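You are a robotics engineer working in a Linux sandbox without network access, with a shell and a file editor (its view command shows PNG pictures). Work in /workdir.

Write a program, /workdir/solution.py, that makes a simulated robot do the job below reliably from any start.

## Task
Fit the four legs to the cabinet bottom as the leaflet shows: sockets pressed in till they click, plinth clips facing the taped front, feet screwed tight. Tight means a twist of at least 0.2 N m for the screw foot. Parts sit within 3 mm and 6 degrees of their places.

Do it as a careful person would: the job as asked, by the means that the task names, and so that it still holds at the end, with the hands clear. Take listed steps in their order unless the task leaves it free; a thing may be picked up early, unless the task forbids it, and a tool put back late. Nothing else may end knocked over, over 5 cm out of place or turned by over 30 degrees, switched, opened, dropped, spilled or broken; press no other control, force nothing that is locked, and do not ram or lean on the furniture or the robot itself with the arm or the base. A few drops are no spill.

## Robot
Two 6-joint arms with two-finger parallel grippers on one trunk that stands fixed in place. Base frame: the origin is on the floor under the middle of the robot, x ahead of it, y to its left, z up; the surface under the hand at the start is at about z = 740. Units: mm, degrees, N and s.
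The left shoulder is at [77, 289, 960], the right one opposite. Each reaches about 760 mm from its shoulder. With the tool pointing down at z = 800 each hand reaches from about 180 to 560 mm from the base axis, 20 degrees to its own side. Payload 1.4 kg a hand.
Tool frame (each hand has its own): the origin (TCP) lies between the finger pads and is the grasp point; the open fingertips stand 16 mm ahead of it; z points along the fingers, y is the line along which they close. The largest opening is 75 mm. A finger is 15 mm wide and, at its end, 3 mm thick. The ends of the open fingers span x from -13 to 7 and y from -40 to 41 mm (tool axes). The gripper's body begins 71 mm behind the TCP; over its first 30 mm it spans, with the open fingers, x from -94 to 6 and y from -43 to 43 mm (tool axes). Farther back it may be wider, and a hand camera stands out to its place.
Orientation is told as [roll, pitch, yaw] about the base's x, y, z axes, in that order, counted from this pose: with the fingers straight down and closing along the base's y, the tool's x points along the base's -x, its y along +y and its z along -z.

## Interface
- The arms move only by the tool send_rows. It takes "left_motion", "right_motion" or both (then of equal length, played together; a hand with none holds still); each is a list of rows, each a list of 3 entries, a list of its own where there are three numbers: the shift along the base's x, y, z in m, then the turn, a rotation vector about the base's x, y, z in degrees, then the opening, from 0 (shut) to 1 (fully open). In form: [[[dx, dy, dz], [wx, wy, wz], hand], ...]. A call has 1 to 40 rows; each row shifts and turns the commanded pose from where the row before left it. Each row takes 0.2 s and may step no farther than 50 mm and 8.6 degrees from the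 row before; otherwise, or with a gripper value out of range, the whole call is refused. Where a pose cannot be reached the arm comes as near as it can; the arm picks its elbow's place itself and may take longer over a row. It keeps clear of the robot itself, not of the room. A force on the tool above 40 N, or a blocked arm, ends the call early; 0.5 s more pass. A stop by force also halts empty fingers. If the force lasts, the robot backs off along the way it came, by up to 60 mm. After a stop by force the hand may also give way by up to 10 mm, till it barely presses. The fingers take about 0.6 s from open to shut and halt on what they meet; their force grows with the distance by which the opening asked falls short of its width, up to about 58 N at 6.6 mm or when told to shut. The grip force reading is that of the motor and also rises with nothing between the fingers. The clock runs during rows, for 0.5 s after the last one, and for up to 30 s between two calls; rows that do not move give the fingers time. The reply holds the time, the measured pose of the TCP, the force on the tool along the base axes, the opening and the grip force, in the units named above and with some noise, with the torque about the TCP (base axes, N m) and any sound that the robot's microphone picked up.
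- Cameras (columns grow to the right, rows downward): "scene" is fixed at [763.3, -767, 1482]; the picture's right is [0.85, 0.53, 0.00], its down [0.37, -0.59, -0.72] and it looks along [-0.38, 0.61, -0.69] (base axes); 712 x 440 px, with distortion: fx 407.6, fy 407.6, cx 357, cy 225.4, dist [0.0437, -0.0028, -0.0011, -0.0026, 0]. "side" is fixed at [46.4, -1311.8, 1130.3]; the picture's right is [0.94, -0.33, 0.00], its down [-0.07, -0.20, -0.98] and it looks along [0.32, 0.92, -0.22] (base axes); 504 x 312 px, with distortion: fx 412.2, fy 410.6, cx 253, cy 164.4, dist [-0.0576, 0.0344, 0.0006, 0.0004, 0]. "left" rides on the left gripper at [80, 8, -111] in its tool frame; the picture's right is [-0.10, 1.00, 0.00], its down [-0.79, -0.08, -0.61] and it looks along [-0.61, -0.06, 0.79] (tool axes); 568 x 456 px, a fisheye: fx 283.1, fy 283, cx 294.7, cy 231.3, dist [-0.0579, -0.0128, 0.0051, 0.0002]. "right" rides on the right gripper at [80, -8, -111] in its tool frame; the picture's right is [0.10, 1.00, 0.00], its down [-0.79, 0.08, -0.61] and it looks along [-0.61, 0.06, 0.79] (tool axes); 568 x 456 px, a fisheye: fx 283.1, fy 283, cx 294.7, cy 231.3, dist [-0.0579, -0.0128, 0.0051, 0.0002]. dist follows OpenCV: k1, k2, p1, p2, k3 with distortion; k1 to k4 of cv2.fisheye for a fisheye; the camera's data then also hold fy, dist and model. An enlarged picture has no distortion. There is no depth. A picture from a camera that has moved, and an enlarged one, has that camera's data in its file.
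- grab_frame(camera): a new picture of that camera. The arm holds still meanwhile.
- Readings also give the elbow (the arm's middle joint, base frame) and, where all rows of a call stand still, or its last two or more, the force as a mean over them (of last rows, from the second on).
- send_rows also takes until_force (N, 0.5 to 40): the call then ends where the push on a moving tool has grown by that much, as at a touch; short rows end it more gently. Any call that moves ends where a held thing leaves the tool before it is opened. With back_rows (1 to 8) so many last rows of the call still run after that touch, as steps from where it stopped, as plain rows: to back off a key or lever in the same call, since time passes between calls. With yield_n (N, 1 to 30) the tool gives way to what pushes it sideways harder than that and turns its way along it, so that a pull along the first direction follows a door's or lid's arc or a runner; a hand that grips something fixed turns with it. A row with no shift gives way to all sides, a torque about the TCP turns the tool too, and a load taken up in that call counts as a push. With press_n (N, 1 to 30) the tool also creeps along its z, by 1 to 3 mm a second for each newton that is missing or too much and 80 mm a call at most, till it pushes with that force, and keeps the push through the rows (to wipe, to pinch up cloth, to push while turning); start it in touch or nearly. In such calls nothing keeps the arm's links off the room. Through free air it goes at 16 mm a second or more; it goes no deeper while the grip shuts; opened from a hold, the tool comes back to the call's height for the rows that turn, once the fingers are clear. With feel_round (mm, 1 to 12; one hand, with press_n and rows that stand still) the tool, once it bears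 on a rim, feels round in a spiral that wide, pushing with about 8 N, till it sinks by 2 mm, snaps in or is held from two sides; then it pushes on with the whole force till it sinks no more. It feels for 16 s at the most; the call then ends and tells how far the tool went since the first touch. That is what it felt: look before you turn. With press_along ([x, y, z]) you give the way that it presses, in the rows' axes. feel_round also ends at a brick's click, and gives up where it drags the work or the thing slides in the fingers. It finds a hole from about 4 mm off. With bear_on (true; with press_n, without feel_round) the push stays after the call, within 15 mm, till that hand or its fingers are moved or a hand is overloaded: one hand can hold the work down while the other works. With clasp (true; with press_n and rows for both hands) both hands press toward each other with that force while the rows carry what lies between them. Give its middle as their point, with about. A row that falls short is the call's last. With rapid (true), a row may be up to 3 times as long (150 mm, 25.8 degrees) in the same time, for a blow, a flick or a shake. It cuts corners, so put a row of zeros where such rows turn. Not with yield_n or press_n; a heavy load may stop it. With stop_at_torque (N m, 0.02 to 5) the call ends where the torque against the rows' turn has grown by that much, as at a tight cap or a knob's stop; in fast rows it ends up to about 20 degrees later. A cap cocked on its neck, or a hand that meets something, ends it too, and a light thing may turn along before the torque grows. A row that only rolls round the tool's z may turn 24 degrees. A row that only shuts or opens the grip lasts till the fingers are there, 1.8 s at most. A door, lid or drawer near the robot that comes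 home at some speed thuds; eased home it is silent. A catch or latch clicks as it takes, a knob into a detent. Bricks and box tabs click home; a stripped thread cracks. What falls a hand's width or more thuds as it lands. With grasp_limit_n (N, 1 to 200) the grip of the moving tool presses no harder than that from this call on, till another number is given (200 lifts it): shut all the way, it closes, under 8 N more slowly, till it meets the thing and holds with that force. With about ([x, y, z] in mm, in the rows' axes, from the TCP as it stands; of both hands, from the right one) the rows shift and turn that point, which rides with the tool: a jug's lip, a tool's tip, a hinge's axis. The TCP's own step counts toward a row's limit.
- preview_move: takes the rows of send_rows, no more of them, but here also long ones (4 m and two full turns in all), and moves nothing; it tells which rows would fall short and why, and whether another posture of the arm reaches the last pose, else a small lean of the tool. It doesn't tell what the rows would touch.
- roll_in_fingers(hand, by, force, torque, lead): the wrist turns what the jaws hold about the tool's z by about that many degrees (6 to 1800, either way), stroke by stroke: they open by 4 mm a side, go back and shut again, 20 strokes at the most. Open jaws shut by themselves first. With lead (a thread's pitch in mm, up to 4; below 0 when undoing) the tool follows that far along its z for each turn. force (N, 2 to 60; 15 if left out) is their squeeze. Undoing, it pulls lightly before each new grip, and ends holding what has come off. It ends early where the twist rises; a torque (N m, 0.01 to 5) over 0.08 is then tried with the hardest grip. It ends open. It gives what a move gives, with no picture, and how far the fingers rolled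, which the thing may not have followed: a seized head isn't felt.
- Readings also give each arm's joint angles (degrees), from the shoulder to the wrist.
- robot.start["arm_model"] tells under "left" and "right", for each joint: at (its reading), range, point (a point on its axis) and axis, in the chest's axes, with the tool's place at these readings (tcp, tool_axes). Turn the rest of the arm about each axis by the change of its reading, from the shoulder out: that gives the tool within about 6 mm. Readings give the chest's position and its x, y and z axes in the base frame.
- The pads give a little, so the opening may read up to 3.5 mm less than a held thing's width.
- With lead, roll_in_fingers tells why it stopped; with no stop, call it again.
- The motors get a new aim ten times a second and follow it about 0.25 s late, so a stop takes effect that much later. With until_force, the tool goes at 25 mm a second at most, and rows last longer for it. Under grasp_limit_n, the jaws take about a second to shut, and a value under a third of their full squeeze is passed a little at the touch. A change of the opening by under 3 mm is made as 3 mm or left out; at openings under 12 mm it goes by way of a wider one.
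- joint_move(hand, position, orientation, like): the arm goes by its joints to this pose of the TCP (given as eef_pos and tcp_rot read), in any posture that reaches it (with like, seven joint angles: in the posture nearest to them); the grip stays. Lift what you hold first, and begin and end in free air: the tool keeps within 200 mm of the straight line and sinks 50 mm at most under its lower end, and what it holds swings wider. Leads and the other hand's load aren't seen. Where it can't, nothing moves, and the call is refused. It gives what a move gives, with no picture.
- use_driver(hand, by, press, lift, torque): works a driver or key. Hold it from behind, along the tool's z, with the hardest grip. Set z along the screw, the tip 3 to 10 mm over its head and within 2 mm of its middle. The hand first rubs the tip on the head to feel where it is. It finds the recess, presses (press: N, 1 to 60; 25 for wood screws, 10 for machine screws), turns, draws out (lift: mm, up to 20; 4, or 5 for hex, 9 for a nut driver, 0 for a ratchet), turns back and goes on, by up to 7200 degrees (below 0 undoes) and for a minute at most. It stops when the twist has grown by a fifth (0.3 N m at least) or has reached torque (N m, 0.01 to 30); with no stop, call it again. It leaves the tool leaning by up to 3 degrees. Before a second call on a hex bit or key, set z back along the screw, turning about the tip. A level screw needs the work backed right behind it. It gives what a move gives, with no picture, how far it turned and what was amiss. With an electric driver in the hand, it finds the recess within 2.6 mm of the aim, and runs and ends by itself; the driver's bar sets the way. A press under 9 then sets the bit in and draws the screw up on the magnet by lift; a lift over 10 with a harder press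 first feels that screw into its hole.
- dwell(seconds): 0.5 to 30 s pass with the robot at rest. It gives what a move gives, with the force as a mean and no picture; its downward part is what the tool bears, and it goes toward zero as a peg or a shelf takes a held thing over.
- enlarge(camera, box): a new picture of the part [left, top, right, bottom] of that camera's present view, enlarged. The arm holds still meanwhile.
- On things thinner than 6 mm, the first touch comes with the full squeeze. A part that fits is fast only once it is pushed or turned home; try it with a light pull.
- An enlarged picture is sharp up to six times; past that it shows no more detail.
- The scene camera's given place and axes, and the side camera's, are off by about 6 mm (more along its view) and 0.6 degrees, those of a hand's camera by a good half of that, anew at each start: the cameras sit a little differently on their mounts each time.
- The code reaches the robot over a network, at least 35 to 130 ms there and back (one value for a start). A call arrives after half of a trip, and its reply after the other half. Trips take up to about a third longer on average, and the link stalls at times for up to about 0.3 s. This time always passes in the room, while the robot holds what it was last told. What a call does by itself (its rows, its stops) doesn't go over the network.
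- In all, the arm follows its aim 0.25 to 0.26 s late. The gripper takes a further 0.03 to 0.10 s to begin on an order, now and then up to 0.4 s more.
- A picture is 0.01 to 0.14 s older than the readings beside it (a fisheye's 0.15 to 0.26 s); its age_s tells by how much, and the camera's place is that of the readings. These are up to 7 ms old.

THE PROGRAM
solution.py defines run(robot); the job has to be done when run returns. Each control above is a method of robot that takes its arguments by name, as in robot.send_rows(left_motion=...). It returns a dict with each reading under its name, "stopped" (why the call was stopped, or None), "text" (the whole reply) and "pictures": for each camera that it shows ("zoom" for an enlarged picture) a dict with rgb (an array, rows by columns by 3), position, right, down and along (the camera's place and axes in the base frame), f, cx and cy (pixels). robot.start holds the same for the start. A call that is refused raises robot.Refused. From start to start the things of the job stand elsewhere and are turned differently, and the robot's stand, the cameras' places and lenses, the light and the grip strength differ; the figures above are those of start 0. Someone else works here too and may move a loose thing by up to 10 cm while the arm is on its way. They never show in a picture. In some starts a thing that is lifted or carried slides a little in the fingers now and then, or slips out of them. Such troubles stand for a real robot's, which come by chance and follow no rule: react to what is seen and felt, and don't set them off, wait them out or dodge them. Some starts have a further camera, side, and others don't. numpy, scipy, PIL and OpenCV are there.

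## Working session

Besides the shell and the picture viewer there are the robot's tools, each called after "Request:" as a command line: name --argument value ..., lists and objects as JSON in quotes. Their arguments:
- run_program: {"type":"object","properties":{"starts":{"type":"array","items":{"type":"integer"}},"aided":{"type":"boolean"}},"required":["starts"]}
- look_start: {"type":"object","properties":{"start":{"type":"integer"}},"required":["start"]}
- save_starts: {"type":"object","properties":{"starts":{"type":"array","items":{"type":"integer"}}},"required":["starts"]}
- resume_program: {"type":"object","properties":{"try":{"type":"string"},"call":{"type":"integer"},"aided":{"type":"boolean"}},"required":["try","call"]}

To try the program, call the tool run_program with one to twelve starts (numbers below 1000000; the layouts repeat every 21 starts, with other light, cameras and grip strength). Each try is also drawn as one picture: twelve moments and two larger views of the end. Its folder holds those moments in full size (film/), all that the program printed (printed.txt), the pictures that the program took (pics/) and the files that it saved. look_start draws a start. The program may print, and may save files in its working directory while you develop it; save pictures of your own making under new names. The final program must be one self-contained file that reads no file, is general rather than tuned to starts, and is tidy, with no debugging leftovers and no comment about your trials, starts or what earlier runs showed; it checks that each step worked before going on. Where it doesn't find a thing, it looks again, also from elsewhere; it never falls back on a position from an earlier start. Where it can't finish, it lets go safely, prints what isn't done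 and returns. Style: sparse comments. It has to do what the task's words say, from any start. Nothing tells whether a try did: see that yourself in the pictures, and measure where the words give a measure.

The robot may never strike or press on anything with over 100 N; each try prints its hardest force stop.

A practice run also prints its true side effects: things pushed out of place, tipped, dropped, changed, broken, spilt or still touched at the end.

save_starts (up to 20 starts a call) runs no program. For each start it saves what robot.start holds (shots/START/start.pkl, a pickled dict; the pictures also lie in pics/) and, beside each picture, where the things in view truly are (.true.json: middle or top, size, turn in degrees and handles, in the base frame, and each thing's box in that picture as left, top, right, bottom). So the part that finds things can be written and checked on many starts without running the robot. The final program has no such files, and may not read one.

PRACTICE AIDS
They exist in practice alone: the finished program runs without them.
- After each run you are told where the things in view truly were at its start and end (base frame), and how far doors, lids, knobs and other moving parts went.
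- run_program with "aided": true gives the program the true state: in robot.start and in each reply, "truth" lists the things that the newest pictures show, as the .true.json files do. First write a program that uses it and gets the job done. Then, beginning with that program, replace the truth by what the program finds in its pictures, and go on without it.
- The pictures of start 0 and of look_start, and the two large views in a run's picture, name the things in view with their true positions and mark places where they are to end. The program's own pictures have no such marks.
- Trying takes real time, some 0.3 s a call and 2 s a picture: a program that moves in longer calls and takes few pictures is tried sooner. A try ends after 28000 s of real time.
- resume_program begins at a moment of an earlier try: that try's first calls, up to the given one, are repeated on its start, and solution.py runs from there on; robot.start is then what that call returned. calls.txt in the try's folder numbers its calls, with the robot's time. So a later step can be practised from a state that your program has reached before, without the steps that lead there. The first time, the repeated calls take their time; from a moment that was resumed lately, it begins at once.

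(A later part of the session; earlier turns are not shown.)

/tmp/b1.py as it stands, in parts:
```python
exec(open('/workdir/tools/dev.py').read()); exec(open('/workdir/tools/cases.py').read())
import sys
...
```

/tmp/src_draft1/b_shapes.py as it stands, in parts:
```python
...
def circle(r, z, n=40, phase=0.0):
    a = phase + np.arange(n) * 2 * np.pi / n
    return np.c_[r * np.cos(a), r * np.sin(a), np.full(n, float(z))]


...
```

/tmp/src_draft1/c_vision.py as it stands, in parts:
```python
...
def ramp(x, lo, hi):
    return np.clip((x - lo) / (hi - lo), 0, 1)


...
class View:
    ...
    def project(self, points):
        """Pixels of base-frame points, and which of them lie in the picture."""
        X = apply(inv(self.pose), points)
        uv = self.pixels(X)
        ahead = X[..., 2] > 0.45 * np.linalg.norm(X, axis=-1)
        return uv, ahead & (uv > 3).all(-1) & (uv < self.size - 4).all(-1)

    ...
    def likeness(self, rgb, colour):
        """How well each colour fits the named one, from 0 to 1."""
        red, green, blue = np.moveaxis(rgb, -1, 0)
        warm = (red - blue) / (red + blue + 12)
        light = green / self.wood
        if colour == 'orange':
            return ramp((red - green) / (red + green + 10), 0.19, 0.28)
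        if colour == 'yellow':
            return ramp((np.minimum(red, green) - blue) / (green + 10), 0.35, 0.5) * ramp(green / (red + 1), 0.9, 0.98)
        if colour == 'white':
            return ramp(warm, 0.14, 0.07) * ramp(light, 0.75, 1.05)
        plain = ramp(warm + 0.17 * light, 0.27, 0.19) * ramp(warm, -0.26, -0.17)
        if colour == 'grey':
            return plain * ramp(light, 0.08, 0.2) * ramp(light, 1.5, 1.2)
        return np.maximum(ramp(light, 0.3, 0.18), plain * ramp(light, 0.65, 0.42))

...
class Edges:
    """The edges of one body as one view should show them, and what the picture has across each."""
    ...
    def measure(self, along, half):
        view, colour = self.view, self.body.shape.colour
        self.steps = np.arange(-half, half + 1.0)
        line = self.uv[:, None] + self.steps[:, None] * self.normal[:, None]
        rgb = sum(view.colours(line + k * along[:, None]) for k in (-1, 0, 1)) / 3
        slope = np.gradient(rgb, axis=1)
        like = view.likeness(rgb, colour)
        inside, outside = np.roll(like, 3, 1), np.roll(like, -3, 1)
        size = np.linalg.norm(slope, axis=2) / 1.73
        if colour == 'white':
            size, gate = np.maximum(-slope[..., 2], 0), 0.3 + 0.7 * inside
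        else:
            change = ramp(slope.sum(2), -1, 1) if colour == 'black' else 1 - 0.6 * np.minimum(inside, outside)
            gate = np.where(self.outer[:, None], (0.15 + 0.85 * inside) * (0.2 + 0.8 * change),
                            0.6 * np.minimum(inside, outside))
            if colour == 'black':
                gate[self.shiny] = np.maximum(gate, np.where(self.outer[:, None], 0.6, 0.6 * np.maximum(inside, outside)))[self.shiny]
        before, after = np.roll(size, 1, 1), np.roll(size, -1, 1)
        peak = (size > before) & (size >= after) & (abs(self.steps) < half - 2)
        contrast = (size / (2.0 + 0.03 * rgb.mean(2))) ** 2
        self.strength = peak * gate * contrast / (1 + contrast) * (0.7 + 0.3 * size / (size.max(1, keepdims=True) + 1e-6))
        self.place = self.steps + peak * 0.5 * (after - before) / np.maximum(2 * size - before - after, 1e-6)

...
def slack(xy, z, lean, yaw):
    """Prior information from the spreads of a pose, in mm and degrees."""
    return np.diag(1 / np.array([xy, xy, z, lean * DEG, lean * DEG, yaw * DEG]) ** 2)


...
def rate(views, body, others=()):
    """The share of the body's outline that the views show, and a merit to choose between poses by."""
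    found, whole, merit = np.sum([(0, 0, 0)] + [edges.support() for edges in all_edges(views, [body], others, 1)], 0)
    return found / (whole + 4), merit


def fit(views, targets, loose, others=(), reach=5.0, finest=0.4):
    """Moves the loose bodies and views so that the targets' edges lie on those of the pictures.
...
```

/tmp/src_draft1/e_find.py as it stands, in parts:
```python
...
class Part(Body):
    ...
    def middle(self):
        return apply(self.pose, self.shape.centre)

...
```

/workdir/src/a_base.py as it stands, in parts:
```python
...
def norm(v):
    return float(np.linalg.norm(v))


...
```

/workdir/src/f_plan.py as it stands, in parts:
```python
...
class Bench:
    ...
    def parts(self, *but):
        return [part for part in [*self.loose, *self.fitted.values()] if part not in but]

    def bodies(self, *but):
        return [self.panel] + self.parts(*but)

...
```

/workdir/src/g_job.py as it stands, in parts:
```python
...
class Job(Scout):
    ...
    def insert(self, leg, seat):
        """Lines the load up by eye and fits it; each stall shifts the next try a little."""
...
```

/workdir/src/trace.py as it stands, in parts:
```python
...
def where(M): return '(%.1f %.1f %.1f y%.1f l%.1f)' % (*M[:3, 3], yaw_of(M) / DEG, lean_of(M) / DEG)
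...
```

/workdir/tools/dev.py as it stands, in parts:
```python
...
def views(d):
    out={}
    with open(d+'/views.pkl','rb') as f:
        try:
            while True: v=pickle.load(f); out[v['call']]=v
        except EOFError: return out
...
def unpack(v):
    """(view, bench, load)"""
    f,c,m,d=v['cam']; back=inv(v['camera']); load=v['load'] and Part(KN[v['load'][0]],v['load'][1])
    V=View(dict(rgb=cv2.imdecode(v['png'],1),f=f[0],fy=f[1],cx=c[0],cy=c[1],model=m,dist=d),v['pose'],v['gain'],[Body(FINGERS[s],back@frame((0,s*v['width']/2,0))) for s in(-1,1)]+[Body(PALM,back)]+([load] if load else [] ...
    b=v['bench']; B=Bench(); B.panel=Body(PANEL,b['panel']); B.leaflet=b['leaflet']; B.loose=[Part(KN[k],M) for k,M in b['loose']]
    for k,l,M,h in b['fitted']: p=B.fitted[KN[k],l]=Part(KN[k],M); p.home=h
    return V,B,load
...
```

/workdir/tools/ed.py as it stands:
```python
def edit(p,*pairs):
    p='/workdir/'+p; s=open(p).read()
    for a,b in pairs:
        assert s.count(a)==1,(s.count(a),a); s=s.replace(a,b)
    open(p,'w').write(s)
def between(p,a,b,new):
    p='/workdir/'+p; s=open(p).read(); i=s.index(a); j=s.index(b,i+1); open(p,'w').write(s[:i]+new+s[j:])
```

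```bash
cd /workdir && cp src/c_vision.py /tmp/c_old.py && python3 - <<'E'
import sys; sys.path.insert(0,'tools')
from ed import *
edit('src/c_vision.py',
("""        if colour == 'grey':
            return plain""","""        if colour == 'grey in any light':
            return ramp(warm + 0.17 * np.minimum(light, 1), 0.37, 0.26) * ramp(warm, -0.3, -0.2) * ramp(light, 0.02, 0.08)
        if colour == 'grey':
            return plain"""),
("""        inside, outside = np.roll(like, 3, 1), np.roll(like, -3, 1)
""","""        inside, outside = np.roll(like, 3, 1), np.roll(like, -3, 1)
        if colour == 'grey' and view.model is None:
            inside = np.maximum(inside, 0.8 * np.roll(view.likeness(rgb, 'grey in any light'), 3, 1))
"""))
E
cat > /tmp/only.py <<'E'
_c=cases
def cases(d,m): return [c for c in _c(d,3) if c['kind'] is TUBE]
E
python3 /tmp/b1.py /tmp/only.py
python3 - <<'E'
exec(open('/workdir/tools/dev.py').read())
ims=[]
for s,n in ((0,188),(19,221),(4,292),(13,457),(4,244),(13,723),(13,685),(0,171)):
    W=views('runs/016_start%d'%s); V,B,load=unpack(W[n])
    def off(p): return norm(V.project(p.middle()[None])[0][0]-V.size/2)
    p=load if n==244 else min([q for q in B.parts() if q.kind is (TUBE if n<500 and n!=171 else FOOT if n>500 else SOCKET)],key=off)
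    fit([V],[p],{p:slack(4,3,2,8)},B.bodies(p),7)
    e=Edges(V,p,B.bodies(p),1); near=np.exp(-0.5*(e.place/max(0.9,0.45*e.scale))**2); f=np.minimum(1,np.where(e.outer,1.4,2.2)*(e.strength*near).max(1))
    im=(255*(V.raw[:,:,::-1]/255.)**.6).astype(np.uint8).copy()
    for u,x,o in zip(e.uv,f,e.outer): cv2.circle(im,tuple(np.int32(np.rint(u))),2 if o else 1,(0,int(255*x),int(255*(1-x))),-1)
    cv2.putText(im,'%d:%d %.2f sc%.1f'%(s,n,rate([V],p,B.bodies(p))[0],e.scale),(5,25),0,.9,(255,255,0),2); ims.append(cv2.resize(im,(440,440),interpolation=cv2.INTER_AREA))
cv2.imwrite('/tmp/m1.jpg',np.vstack([np.hstack(ims[:4]),np.hstack(ims[4:])]))
E
```

```text
tube    fitted 9 med 0.84 0.79(13:442) 0.81(13:376) 0.81(4:210) 0.81(4:257) 0.84(13:400) | neg 27 [0.35 0.31 0.31 0.29] 0.2
tube    load   9 med 0.72 0.59(4:244) 0.63(13:432) 0.68(4:203) 0.70(13:408) 0.72(13:364) | neg 0 [] []
tube    loose  18 med 0.70 0.64(0:188) 0.64(19:263) 0.65(19:193) 0.65(19:221) 0.65(19:235) | neg 52 [0.43 0.42 0.39 0.37] 0.16
tube    seat   10 med 0.81 0.74(13:453) 0.75(13:457) 0.78(13:495) 0.78(13:518) 0.80(4:292) | neg 30 [0.5  0.48 0.47 0.43] 0.2
```

View /tmp/m1.jpg

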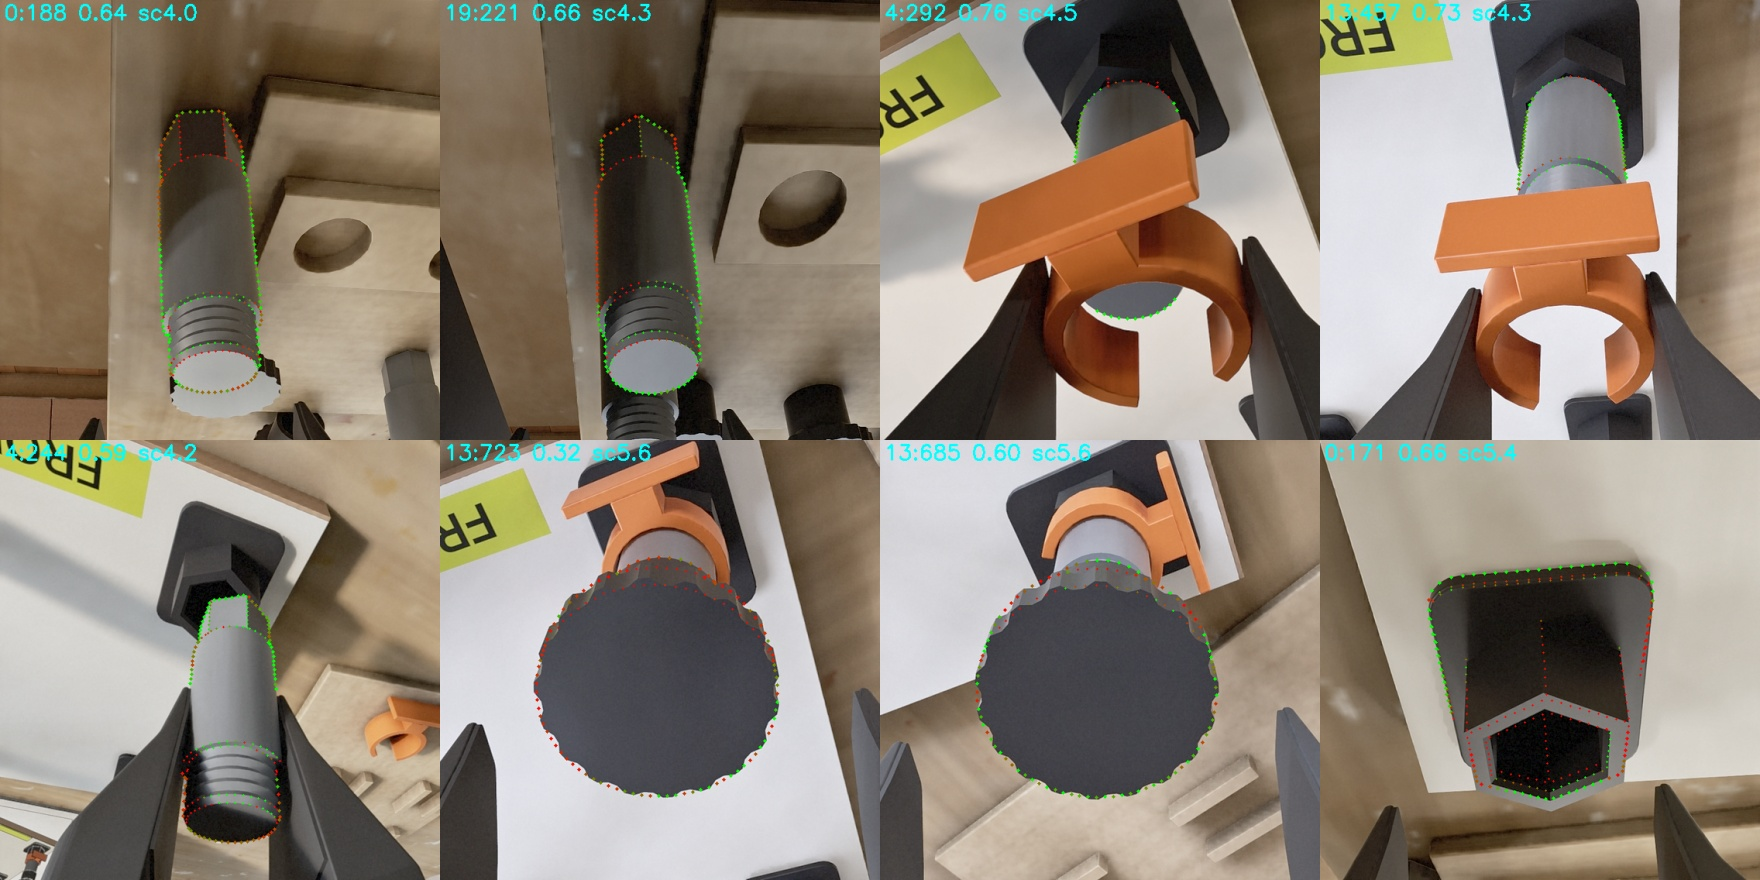

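```bash
cd /workdir; ls; wc -l src/*.py; cat mk.sh
```

```text
__pycache__
mk.sh
pics
runs
shots
solution.py
src
start0
tools
v
   113 src/a_base.py
   198 src/b_shapes.py
   250 src/c_vision.py
   427 src/d_arm.py
    35 src/devlog.py
    27 src/e1.py
    25 src/e10.py
    39 src/e2.py
    39 src/e3.py
    26 src/e4.py
    40 src/e5.py
    61 src/e6.py
    34 src/e7.py
    39 src/e8.py
    45 src/e9.py
   218 src/e_find.py
   321 src/f_plan.py
   579 src/g_job.py
    36 src/kin0.py
   110 src/trace.py
  2662 total
#!/bin/bash
# mk.sh: clean build; mk.sh 'traced(robot, ...)': traced build
cd /workdir; cat src/[a-z]_*.py > solution.py
if [ -n "$1" ]; then cat src/trace.py >> solution.py; printf 'def run(robot):\n    %s\n' "$1" >> solution.py; fi; python3 -m py_compile solution.py
```

```bash
cd /workdir; cat src/g_job.py
```

```text
# ---------------------------------------------------------------- getting about and looking

# x, y toward the arm's own side, z, heading and tilt of the tool, for a panel at x = 480, y = 0
SIDE_VIEWS = [(430, 190, 930, 55, 15), (330, 320, 940, 0, 0), (420, 470, 930, -50, 15), (470, 400, 920, -15, 15),
              (480, 240, 920, 15, 15)]
MIDDLE_VIEWS = [(420, 190, 950, -55, 15), (320, 60, 950, -20, 0), (480, 90, 945, -30, 15)]
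TALLEST = BOARD_Z + 100


class Scout:
    """Moves the arms through free air, and keeps what is known of the bench up to date."""

    def __init__(self, robot):
        self.link = Link(robot)
        self.arms = [Arm(self.link, name) for name in HANDS]
        self.bench = Bench()
        self.parked = set()
        self.leaflet_finder = None
        self.random = np.random.default_rng(0)

    def headroom(self, arm):
        """A function that tells how high the hand and its load are over everything, for a pose of the tool."""
        points = hand_points(max(arm.opening, arm.width()))
        if arm.load:
            points = np.r_[points, apply(arm.held(), arm.load.shape.corners[::3])]
        relief = Relief(self.bench, self.bench.parts(), 15, floor=PANEL_Z + 10 if arm.load else TALLEST)
        return lambda M: relief.clearance(apply(M, points))

    def travel(self, arm, M, wait=2):
        """Goes straight up, across and straight down to M, with the other arm out of the way."""
        for other in self.arms:
            if other is not arm:
                self.park(other)
        self.parked.discard(arm)
        self.route(arm, M).send(wait)

    def park(self, arm):
        if arm not in self.parked:
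            self.route(arm, tool_pose((270, arm.side * 470, 980), arm.side * 35 * DEG, 6 * DEG)).send()
            self.parked.add(arm)

    def route(self, arm, M):
        step = offset(arm.pose_at(arm.aim), M)
        if norm(step[:2]) < 8 and norm(step[3:]) < 8 * DEG:
            return arm.glide(M, 20)
        headroom = self.headroom(arm)

        def climb(q):
            start, path = arm.pose_at(q), [q]
            while headroom(arm.pose_at(path[-1])) < 14 and len(path) < 12:
                path.append(arm.joints_for(raised(start, 16 * len(path)))[0])
            return path

        up, down = climb(arm.aim), climb(arm.joints_for(M)[0])
        share = 0.5 - 0.5 * np.cos(np.linspace(0, np.pi, 25))[:, None]
        arch = 2 * np.sqrt(share * (1 - share)) * np.eye(6)[1]
        paths = [up[-1] + share * (down[-1] - up[-1]) - arch * lift * DEG for lift in (0, 3, 6, 10, 16, 24)]
        across = max(paths, key=lambda path: min(12, *(headroom(arm.pose_at(q)) for q in path)))
        for path in (up, across, down[::-1]):
            if len(path) > 1:
                arm.sweep(path[1:])
        return arm

    def view_from(self, arm, M):
        """A whole picture from M, or from as near to it as is safe."""
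        headroom = self.headroom(arm)
        for _ in range(30):
            if arm.joints_for(M)[1] > 5 and headroom(M) > 14:
                break
            M = frame(10 * unit((380, arm.side * 280, 980) - M[:3, 3])) @ M
        self.travel(arm, M, 3)
        return arm.look()

    def overview(self, arm, scatter=0):
        x, y = self.bench.panel.pose[:2, 3] if self.bench.panel else (440, 0)
        p = np.array([max(x, 400), y + arm.side * 90, 990]) + self.random.uniform(-scatter, scatter, 3) * (1, 1, 0.3)
        return self.view_from(arm, tool_pose(p, -arm.side * 30 * DEG, 15 * DEG))

    def calibrate(self, arm, scatter):
        """Learns the arm's errors by looking at the panel from many postures."""
        bench = self.bench
        arm.errors, arm.sights, arm.gain = 0 * arm.errors, [], np.ones(3)
        view = self.overview(arm, scatter)
        view.balance(white_gain(view.raw[view.raw[..., 2] >= np.percentile(view.raw[..., 2], 92)]))
        pose = find_panel(view)
        if bench.panel is None:
            bench.panel = Body(PANEL, pose)
            self.leaflet_finder = LeafletFinder(bench.panel)
            bench.leaflet = self.leaflet_finder.nearest_pose()
        arm.find_fingers([view])
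        view.pose = bench.panel.pose @ inv(pose) @ view.pose
        share, information = sight_panel(view, bench.panel, rough=True)
        if share < 0.7:
            raise Trouble('the panel does not show')
        top = apply(bench.panel.pose, np.stack(np.broadcast_arrays(np.arange(-80, 81, 20), np.c_[-100:101:20], 0), -1))
        uv, seen = view.project(top)
        seen[seen] = ~view.hidden(top[seen], ())
        arm.gain = white_gain(view.colours(uv, view.raw)[seen])
        arm.calibrate(view, information)
        first, headroom = [view], self.headroom(arm)
        for q in panel_poses(arm, bench.panel, 11, lambda M: headroom(M) > 10):
            self.travel(arm, arm.pose_at(q), 3)
            view = arm.look()
            if len(first) < 4:
                first.append(view)
                if len(first) == 4:
                    arm.find_fingers(first)
            share, information = sight_panel(view, bench.panel)
            if share > 0.78:
                arm.calibrate(view, information)
                self.leaflet_finder.add(view)
        if len(arm.sights) < 8 or arm.misfit() > 1.5:
            raise Trouble('the views of the panel disagree')

    def prepare(self):
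        for attempt in range(4):
            self.bench = Bench()
            try:
                for arm in self.arms:
                    self.calibrate(arm, 25 * attempt)
                    self.survey(arm.side)
                self.bench.leaflet = self.leaflet_finder.pose()
                if not self.follow_panel(self.arms[0]):
                    return
                print('The panel was moved during the calibration.')
            except Trouble as trouble:
                print(f'Calibration: {trouble}.')
        raise Trouble('the arms could not be calibrated')

    def follow_panel(self, arm):
        """Looks where the panel is, and moves what is on it along; tells whether it has gone far."""
        bench = self.bench
        for attempt, viewer in enumerate([arm, *self.arms, *self.arms]):
            view = self.overview(viewer, 20 * attempt)
            for rough in (False, True):
                seen = Body(PANEL, find_panel(view, bench.panel.pose[:2, 3], 140) if rough else bench.panel.pose)
                fit([view], [seen], {seen: slack(12, 1, 0.2, 5)}, (), 25 if rough else 12, 2.5)
                pose = level(*seen.pose[:2, 3], PANEL_Z, yaw_of(seen.pose))
                on_it = [Body(part.shape, pose @ inv(bench.panel.pose) @ part.pose) for part in bench.on_panel()]
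                fit([view], [seen], {seen: slack(5, 1, 0.2, 2)}, on_it, 4)
                if rate([view], seen, on_it)[0] > 0.65:
                    return bench.move_panel(level(*seen.pose[:2, 3], PANEL_Z, yaw_of(seen.pose))) > 5
        raise Trouble('the panel does not show')

    def survey(self, side, scatter=0):
        """Looks for loose parts on the left (1), in the middle (0) or on the right (-1)."""
        bench, views = self.bench, []
        x0, y0 = bench.panel.pose[:2, 3]
        for arm in self.arms:
            for x, y, z, heading, tilt in SIDE_VIEWS if side == arm.side else () if side else MIDDLE_VIEWS:
                dx, dy, turned = self.random.uniform(-scatter, scatter, 3)
                arm.opening = FULL_OPENING
                place = (x + 0.7 * (x0 - 480) + dx, y0 + arm.side * y + dy, z)
                views.append(self.view_from(arm, tool_pose(place, (arm.side * heading + turned / 3) * DEG, tilt * DEG)))
                self.leaflet_finder.add(views[-1])
        near, far = sorted((y0 + side * 120, side * 640) if side else (y0 - 240, y0 + 240))
        for part in [part for part in bench.loose if near + 40 < part.middle()[1] < far - 40]:
            share = best_fit(nearest_views(views, part.middle()), part.kind, [part.pose], bench.bodies(part), 4)[0]
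            if share < 0.45:
                bench.loose.remove(part)
        wanted = {kind: bench.missing(kind) for kind in KINDS}
        bench.loose += find_parts(views, (180, near), (800, far), wanted, bench.parts(), [bench.panel])

    def search(self, kind, pose):
        """Surveys the table, from this pose outward, till no part of the kind is missing."""
        sides = sorted((0, 1, -1), key=lambda side: abs(pose[1, 3] - self.bench.panel.pose[1, 3] - 380 * side))
        for scatter, side in itertools.product((15, 50, 80), sides):
            self.survey(side, scatter)
            if not self.bench.missing(kind):
                return

    def sight_loose(self, arm, part, doubtful):
        """Corrects a loose part's pose from close by; a doubtful tube is also tried end for end."""
        view, others = arm.look(part.corners(), 25), self.bench.bodies(part)
        trials = []
        for pose in look_alikes(part.kind, part.pose)[:6 if doubtful else 3]:
            trial = Part(part.kind, pose)
            fit([view], [trial], {trial: slack(6, 2, 3, 10)}, others, 8)
            trials.append((*rate([view], trial, others), trial.pose))
        share, _, part.pose = max(trials, key=lambda trial: trial[1])
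        if share < 0.45:
            self.bench.loose.remove(part)
            raise Lost('it is not where it was', part.pose)

    @staticmethod
    def sight_load(arm, view):
        """Corrects the load's pose in the hand; tells whether it has slid."""
        load, tool, before = arm.load, inv(arm.camera), arm.held()
        down, spin = -view.pose[2, :3], turn(EZ, 20 * DEG)
        poses = [load.pose, frame(7 * down) @ load.pose]
        poses += [tool @ turn(EY, angle * DEG) @ before for angle in (-12, 12)]
        if load.kind is TUBE:
            poses += [load.pose @ spin, load.pose @ inv(spin)]
        lever, trials = load.pose[:3, 3] - tool[:3, 3], []
        modes = [np.r_[axis * spread, 0, 0, 0] for axis, spread in zip(tool[:3, :3].T, (2, 0.7, 2))]
        modes += [np.r_[np.cross(axis, lever), axis] * spread * DEG for axis, spread in zip(tool[:3, :3].T, (1, 4, 1))]
        modes.append(np.r_[0, 0, 0, load.pose[:3, 2]] * (0 if load.kind is SOCKET else 4 * DEG))
        for i, load.pose in enumerate(poses):
            fit([view], [load], {load: np.linalg.inv(np.transpose(modes) @ modes)}, reach=4)
            trials.append((rate([view], load)[1] * (1 if i else 1.06), load.pose))
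        load.pose = max(trials, key=lambda trial: trial[0])[1]
        change = offset(before, arm.held())
        return norm(change[:3]) > 5 or norm(change[3:]) > 7 * DEG

    def sight_seat(self, arm, leg, seat):
        """Looks at the load and at what takes it; returns the seat as this arm finds it, or None."""
        bench, kind = self.bench, arm.load.kind
        if kind is SOCKET:
            known, prior, view = bench.panel, slack(3, 1, 0.2, 0.7), arm.look()
        else:
            known = bench.fitted[SOCKET if kind is TUBE else TUBE, leg]
            prior = slack(3, 1, 0.3 if kind is TUBE else 1.0, 1.5)
            view = arm.look(np.r_[known.corners(), apply(arm.pose() @ arm.held(), arm.load.shape.corners)])
        if self.sight_load(arm, view):
            raise Trouble('it lies differently in the fingers')
        seen, others = Body(known.shape, known.pose), bench.parts(known)
        fit([view], [seen], {seen: prior}, others, 6)
        change = seen.pose @ inv(known.pose)
        entry = seat[:3, 3] + EZ * ENTRY[kind]
        shift = apply(change, entry) - entry
        if rate([view], seen, others)[0] > 0.35 and norm(shift) < 7:
            return nudge(seat, np.r_[shift, 0, 0, yaw_of(change) if kind in (SOCKET, TUBE) else 0])
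        return None


# ---------------------------------------------------------------- the job

LOOK_HEIGHT = 20.0
# Heights over the seat: the one to go for, and the one that shows that the part has gone in so far.
STAGES = {SOCKET: [(3, 7.2)], TUBE: [(11, 18)], CLIP: [(60, 67), (42, 49)], FOOT: [(10, 17)]}
PITCH = 4.0 / (2 * np.pi)
TIGHT_TWIST = 0.5


class Job(Scout):
    def __init__(self, robot):
        super().__init__(robot)
        self.origin = None
        self.failed = []
        self.stalls = 0

    def legs(self, kind):
        """The legs that take this kind, the far ones first."""
        return sorted(LEGS[:kind.count], key=lambda leg: -apply(self.bench.panel.pose, (*leg, 0))[0])

    def work(self):
        self.prepare()
        for kind in KINDS:
            if self.bench.missing(kind):
                self.search(kind, self.bench.whereabouts(kind))
            for leg in self.legs(kind):
                self.install(kind, leg)

    def install(self, kind, leg):
        """Goes on step by step, whatever happens on the way, till the part is seen to be home."""
        self.failed, self.stalls, lost, searches = [], 0, None, 0
        for _ in range(60):
            try:
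                if self.arm.opening == 0 and not self.arm.load:
                    self.release()
                if lost is not None:
                    searches += 1
                    self.search(kind, lost)
                    lost = None
                if self.advance(kind, leg):
                    return
            except (Trouble, np.linalg.LinAlgError) as trouble:
                print(f'{kind.name} at {leg}: {trouble}.')
                lost = getattr(trouble, 'pose', lost)
                if searches > 5:
                    break
        raise Trouble(f'the {kind.name} at {leg} could not be fitted')

    def advance(self, kind, leg):
        """Takes the step that is due; tells whether the part is home."""
        bench, part = self.bench, self.bench.fitted.get((kind, leg))
        if self.arm.load:
            try:
                self.deliver(leg)
            except Lost as slip:
                part = Part(kind, slip.pose)
                if bench.miss(part, leg)[0] > 40:
                    raise
                # It may have fallen onto its leg.
                bench.fitted[kind, leg] = Part(kind, bench.seat_of(part, leg))
        elif part is None:
            self.fetch(kind, leg)
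        elif self.inspect(part, leg):
            return True
        elif kind is FOOT and self.has_entered(part, leg):
            self.tighten(part, leg)
        else:
            bench.loose.append(bench.fitted.pop((kind, leg)))
        return False

    def choose(self, parts, leg):
        """The best (part, arm, grasp); grasps like failed ones are shunned, and loose neighbours ignored if need be."""
        planner, here = Planner(self.arms, self.bench, parts[0].kind), self.arm.pose()

        def extra(arm, tool):
            alike = sum(norm(M[:3, 3] - tool[:3, 3]) < 25 and norm(M[:3, :3] - tool[:3, :3]) < 0.4 for M in self.failed)
            return 4 * alike + (min(0.5, norm(here[:3, :3] - tool[:3, :3])) if arm is self.arm else 1)

        for crowded in (False, True):
            ways = [(cost + extra(arm, part.pose @ grasp.pose), part, arm, grasp) for part in parts for cost, arm, grasp
                    in planner.ways(part, leg, self.bench.fitted.values() if crowded else self.bench.parts(part))]
            if ways:
                return min(ways, key=lambda way: way[0])[1:]
        self.bench.loose.remove(parts[0])
        raise Lost('none can be reached', parts[0].pose)

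    def hover(self, part, grasp):
        """The tool's pose over a grasp, with the fingertips clear of the part."""
        tips = apply(part.pose, grasp.points[:len(FINGER_POINTS)])[:, 2].min()
        return self.arm.within_reach(raised(part.pose @ grasp.pose, max(HOVER, part.corners()[:, 2].max() + 14 - tips)))

    def fetch(self, kind, leg):
        parts = [part for part in self.bench.loose if part.kind is kind]
        if not parts:
            raise Lost('none is in sight', self.bench.whereabouts(kind))
        part, arm, grasp = self.choose([part for part in self.bench.on_panel() if part in parts] or parts, leg)
        for _ in range(4):
            self.arm, arm.opening = arm, grasp.opening
            self.travel(arm, self.hover(part, grasp))
            self.sight_loose(arm, part, bool(self.failed))
            part, arm, grasp = self.choose([part], leg)
            step = offset(self.arm.pose(), part.pose @ grasp.pose)
            if arm is self.arm and norm(step[:2]) < 30 and norm(step[3:]) < 20 * DEG:
                break
        self.arm = arm
        self.take(part, grasp)
        self.bench.loose.remove(part)
        self.origin = arm.pose(), part.corners()[:, 2].min()
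        if not (self.has_entered(part, leg) and self.push_home(leg, self.bench.seat_of(part, leg))):
            arm.glide(raised(part.pose @ grasp.pose, 30), 10).send()

    def reach_for(self, part, grasp):
        """Brings the open fingers down beside the part; tells whether they got there."""
        arm, M, above = self.arm, part.pose @ grasp.pose, self.hover(part, grasp)
        arm.grasp, arm.opening = grasp, grasp.opening
        if norm(offset(arm.pose(), above) * (1, 1, 0, 100, 100, 100)) > 6:
            self.travel(arm, above, 1)
        arm.settle(above, within=1.5, tries=2)
        arm.glide(raised(M, 10), 10).glide(M, 5).send(free=False)
        return norm(offset(arm.pose(), M)[:3]) < 6

    def squeeze(self):
        arm = self.arm
        arm.grip(0).send(0, False)
        return -4.5 < arm.width() - arm.grasp.width < 1.5

    def take(self, part, grasp):
        arm = self.arm
        if not (self.reach_for(part, grasp) and self.squeeze()):
            self.failed.append(part.pose @ grasp.pose)
            self.release()
            raise Trouble('the grasp missed')
        held = inv(grasp.pose)
        held[::2, 3] = (inv(arm.pose()) @ part.pose)[::2, 3]
        arm.load = Part(part.kind, inv(arm.camera) @ held)

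    def release(self):
        arm = self.arm
        arm.load = None
        arm.relax().queue([], 1).grip(arm.grasp.opening).glide(raised(arm.pose(), HOVER + 5)).send(2, False)

    def deliver(self, leg):
        arm, kind = self.arm, self.arm.load.kind
        goal = Planner(self.arms, self.bench, kind).destination(arm, arm.grasp.moved(inv(arm.held())), leg)
        if goal is None or self.stalls > 6:
            self.put_back()
            raise Trouble('it has to be taken anew')
        pose, final = goal
        self.travel(arm, arm.carrying(raised(pose, LOOK_HEIGHT + (ENTRY[kind] if final else 5))))
        if final:
            self.insert(leg, pose)
        elif self.sight_load(arm, arm.look(apply(arm.pose() @ arm.held(), arm.load.shape.corners))):
            raise Trouble('it lies differently in the fingers')
        else:
            self.set_down(pose)

    def set_down(self, pose):
        arm, kind = self.arm, self.arm.load.kind
        arm.glide(arm.carrying(raised(pose, 7))).send()
        arm.settle(arm.carrying(raised(pose, 7)), arm.held()[:3, 3], within=2, tries=2)
        arm.glide(arm.carrying(raised(pose, -3)), 3).send(free=False)
        self.bench.loose.append(Part(kind, pose))
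        self.release()

    def put_back(self):
        """Sets the load down where it was taken."""
        arm, (tool, ground) = self.arm, self.origin
        pose = tool @ arm.held()
        pose = raised(pose, ground - apply(pose, arm.load.shape.corners)[:, 2].min())
        self.failed.append(tool)
        self.stalls = 0
        self.travel(arm, arm.carrying(raised(pose, 30)))
        self.set_down(pose)

    def height(self, seat):
        return (self.arm.pose() @ self.arm.held())[2, 3] - seat[2, 3]

    def insert(self, leg, seat):
        """Lines the load up by eye and fits it; each stall shifts the next try a little."""
        arm, kind, stalls = self.arm, self.arm.load.kind, self.stalls
        found = self.sight_seat(arm, leg, seat)
        if found is None and stalls % 2 == 0:
            self.stalls += not self.follow_panel(arm)
            raise Trouble('the seat does not show where it was')
        aside = 1.2 * np.sqrt(max(0, stalls - 1)) * np.array([np.cos(2.4 * stalls), np.sin(2.4 * stalls)])
        spin = (0, 0, 12, -12, 24, -24, 0)[stalls] * DEG if kind is TUBE else 0
        seat = nudge(seat if found is None else found, np.r_[aside, 0, 0, 0, spin])
        above = arm.carrying(raised(seat, ENTRY[kind] + 4))
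        arm.glide(above, 6).send()
        arm.settle(above, arm.held()[:3, 3])
        if not (all(self.sink(seat, goal, limit) for goal, limit in STAGES[kind]) and self.push_home(leg, seat)):
            self.stalls += 1
            arm.relax().glide(arm.carrying(raised(seat, ENTRY[kind] + LOOK_HEIGHT)), 8).send(2)
            raise Trouble('it does not go in')

    def sink(self, seat, goal, limit):
        """Lowers the load toward one height; if it stays over the other, pushes, and then stirs it about."""
        arm = self.arm
        tip, push = arm.held()[:3, 3], 9 if arm.load.kind is SOCKET else 5
        arm.glide(arm.carrying(raised(seat, goal)), 3).send(free=False)
        if self.height(seat) > limit:
            arm.bear((0, 0, -push), tip).send(free=False)
        if self.height(seat) > limit:
            for i in range(30):
                size, angle = 2 + i / 9, i * 36 * DEG
                arm.bear((size * np.cos(angle), size * np.sin(angle), -5), tip, 0.55 * np.sin(angle * 2 / 3), 1)
            arm.bear((0, 0, -push), tip).send(free=False)
        return self.height(seat) <= limit

    def push_home(self, leg, seat):
        """Takes a part that has entered to its seat and lets go; tells whether it had entered."""
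        arm, kind = self.arm, self.arm.load.kind
        tip, part = arm.held()[:3, 3], Part(kind, seat)
        part.pose = self.bench.seat_of(part, leg)
        if kind is SOCKET:
            part.home = self.press_in(seat)
            if not part.home and self.height(seat) > 8:
                return False
        elif kind is FOOT:
            start = arm.pose() @ arm.held()
            part.pose = raised(part.pose, self.height(seat))
            self.wind([arm.carrying(start @ turn(EZ, -FIRST_TWIST * i / 7)) for i in range(1, 8)], tip, 4).send(free=False)
        else:
            arm.glide(arm.carrying(raised(seat, -2)), 6).send(free=False, until_force=14)
            arm.bear((0, 0, -8 if kind is TUBE else -4), tip).send(free=False)
            part.home = self.height(seat) < 2.5
        self.bench.fitted[kind, leg] = part
        arm.grasp = arm.grasp.moved(inv(arm.held()))
        self.release()
        return True

    def press_in(self, seat):
        """Presses a socket harder and harder; tells whether it has clicked home."""
        arm, tip = self.arm, self.arm.held()[:3, 3]
        self.link.heard = ''
        for push in (15, 20, 24, 28, 32):
            stopped = arm.bear((0, 0, -push), tip).send(free=False)
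            if 'snap' in self.link.heard or 'click' in self.link.heard:
                return True
            if stopped:
                break
        arm.relax().bear((0, 0, -3), tip).send(2, False)
        return self.height(seat) < 1

    def wind(self, poses, point, push, twist=0.0):
        """Queues these poses of the tool, with a downward push and a clockwise twist at this point of it."""
        arm = self.arm
        path = [arm.chain.solve(arm.reading_for(M))[0] for M in poses]
        return arm.follow(path, (0, 0, -push), point, -twist)

    def sight_fitted(self, part, leg):
        """Corrects the pose of a part that should be on its leg."""
        arm, bench, kind = self.arm, self.bench, part.kind
        for again in (False, True):
            if again:
                self.follow_panel(arm)
                self.travel(arm, self.hover(part, arm.grasp))
            seen, others = Part(kind, part.pose), bench.bodies(part)
            view = arm.look(part.corners(), 30)
            fit([view], [seen], {seen: slack(2, 4, 1.5, 4)}, others, 7)
            share = rate([view], seen, others)[0]
            if share < 0.55:
                poses = [raised(bench.seat_of(part, leg), ENTRY[kind] * height) @ turn(EZ, spin * DEG)
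                         for height in (0, 0.5, 1) for spin in range(0, 360, 45 if kind is CLIP else 360)]
                share, seen = best_fit([view], kind, [seen.pose] + poses, others, 10)
            if share > 0.45 and norm(seen.pose[:2, 3] - part.pose[:2, 3]) < (25 if again and share > 0.65 else 6):
                part.pose = seen.pose
                return
        del bench.fitted[kind, leg]
        raise Lost('it is not on its leg', part.pose)

    def has_entered(self, part, leg):
        return (self.bench.miss(part, leg) < (7, STAGES[part.kind][-1][1] + 2, 9, 15)).all()

    def inspect(self, part, leg):
        """Tells whether a part is seen to be home, as it was felt to be."""
        self.sight_fitted(part, leg)
        part.home &= (abs(self.bench.miss(part, leg)) < (6, 3.5, 4.5, 3.5 if part.kind is CLIP else 30)).all()
        if part.home:
            part.pose = self.bench.seat_of(part, leg)
        return part.home

    def tighten(self, part, leg):
        """Screws a foot down stroke by stroke, slowly near the end, till it is tight."""
        seat = self.bench.seat_of(part, leg)
        self.arm, grasp, first, last = Planner(self.arms, self.bench, FOOT).stroke(seat, self.arm)
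        arm, tip = self.arm, inv(grasp.pose)[:3, 3]
        arm.grasp, arm.opening = grasp, grasp.opening
        part.pose = frame(part.pose[:3, 3], seat[:3, :3]) @ turn(EZ, first)
        self.travel(arm, self.hover(part, grasp))
        self.sight_fitted(part, leg)
        x, y, z = part.pose[:3, 3]
        yaw, left = first, (z - seat[2, 3]) / PITCH

        def at(angle, to_go):
            return frame((x, y, seat[2, 3] + PITCH * max(0, to_go)), seat[:3, :3]) @ turn(EZ, angle) @ grasp.pose

        def turned(meant):
            return meant / 2 + wrap(yaw - meant / 2 - yaw_of(inv(seat) @ arm.pose() @ inv(grasp.pose)))

        part.pose = at(yaw, left) @ inv(grasp.pose)
        there, creeping = self.reach_for(part, grasp), 0
        for _ in range(120):
            if not there or arm.opening and not self.squeeze() or left < -3 * np.pi:
                self.release()
                raise Trouble('the foot does not turn with the fingers')
            yaw -= turned(0)
            if creeping:
                axis = arm.pose() @ frame(tip)
                self.wind([nudge(axis, np.r_[np.zeros(5), -0.5 * DEG]) @ frame(-tip)], tip, 3, TIGHT_TWIST).send(2, False)
                gone = turned(0)
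                part.home = gone < 0.4 * DEG and arm.twist() > 0.7 * TIGHT_TWIST
                creeping = creeping - 1 if arm.twist() < 0.4 * TIGHT_TWIST else 3
            else:
                near = left < 210 * DEG
                span, pace = (yaw - last, 3 * DEG) if near else (min(yaw - last, left - 190 * DEG), 8 * DEG)
                self.wind([at(yaw - step, left - step) for step in np.r_[pace / 2:span:pace, span]], tip, 3)
                creeping = 3 * arm.send(free=False, stop_at_torque=0.15 if near else 0.3)
                gone = turned(span)
            yaw, left = yaw - gone, left - gone
            part.pose = at(yaw, left) @ inv(grasp.pose)
            if part.home:
                break
            if yaw < last + 2 * DEG:
                back = np.linspace(yaw, first, int((first - yaw) / (8.2 * DEG)) + 2)[1:]
                arm.relax().grip(grasp.width + 12)
                self.wind([at(angle, left) for angle in back], tip, 0).queue([], 2)
                yaw = first
        self.release()

    def clear_away(self):
        if self.arm.load:
            self.put_back()
        elif self.arm.opening == 0:
            self.release()
        for arm in self.arms:
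            self.park(arm)

    def report(self):
        done = [key for key, part in self.bench.fitted.items() if part.home]
        undone = [f'{kind.name} at {leg}' for kind in KINDS for leg in LEGS[:kind.count] if (kind, leg) not in done]
        print('Not done: ' + ', '.join(undone) if undone else 'All four legs are fitted.')


def run(robot):
    job = Job(robot)
    for stage in (job.work, job.clear_away):
        try:
            stage()
        except (Trouble, np.linalg.LinAlgError) as trouble:
            print(f'Giving up: {trouble}.')
    job.report()
```

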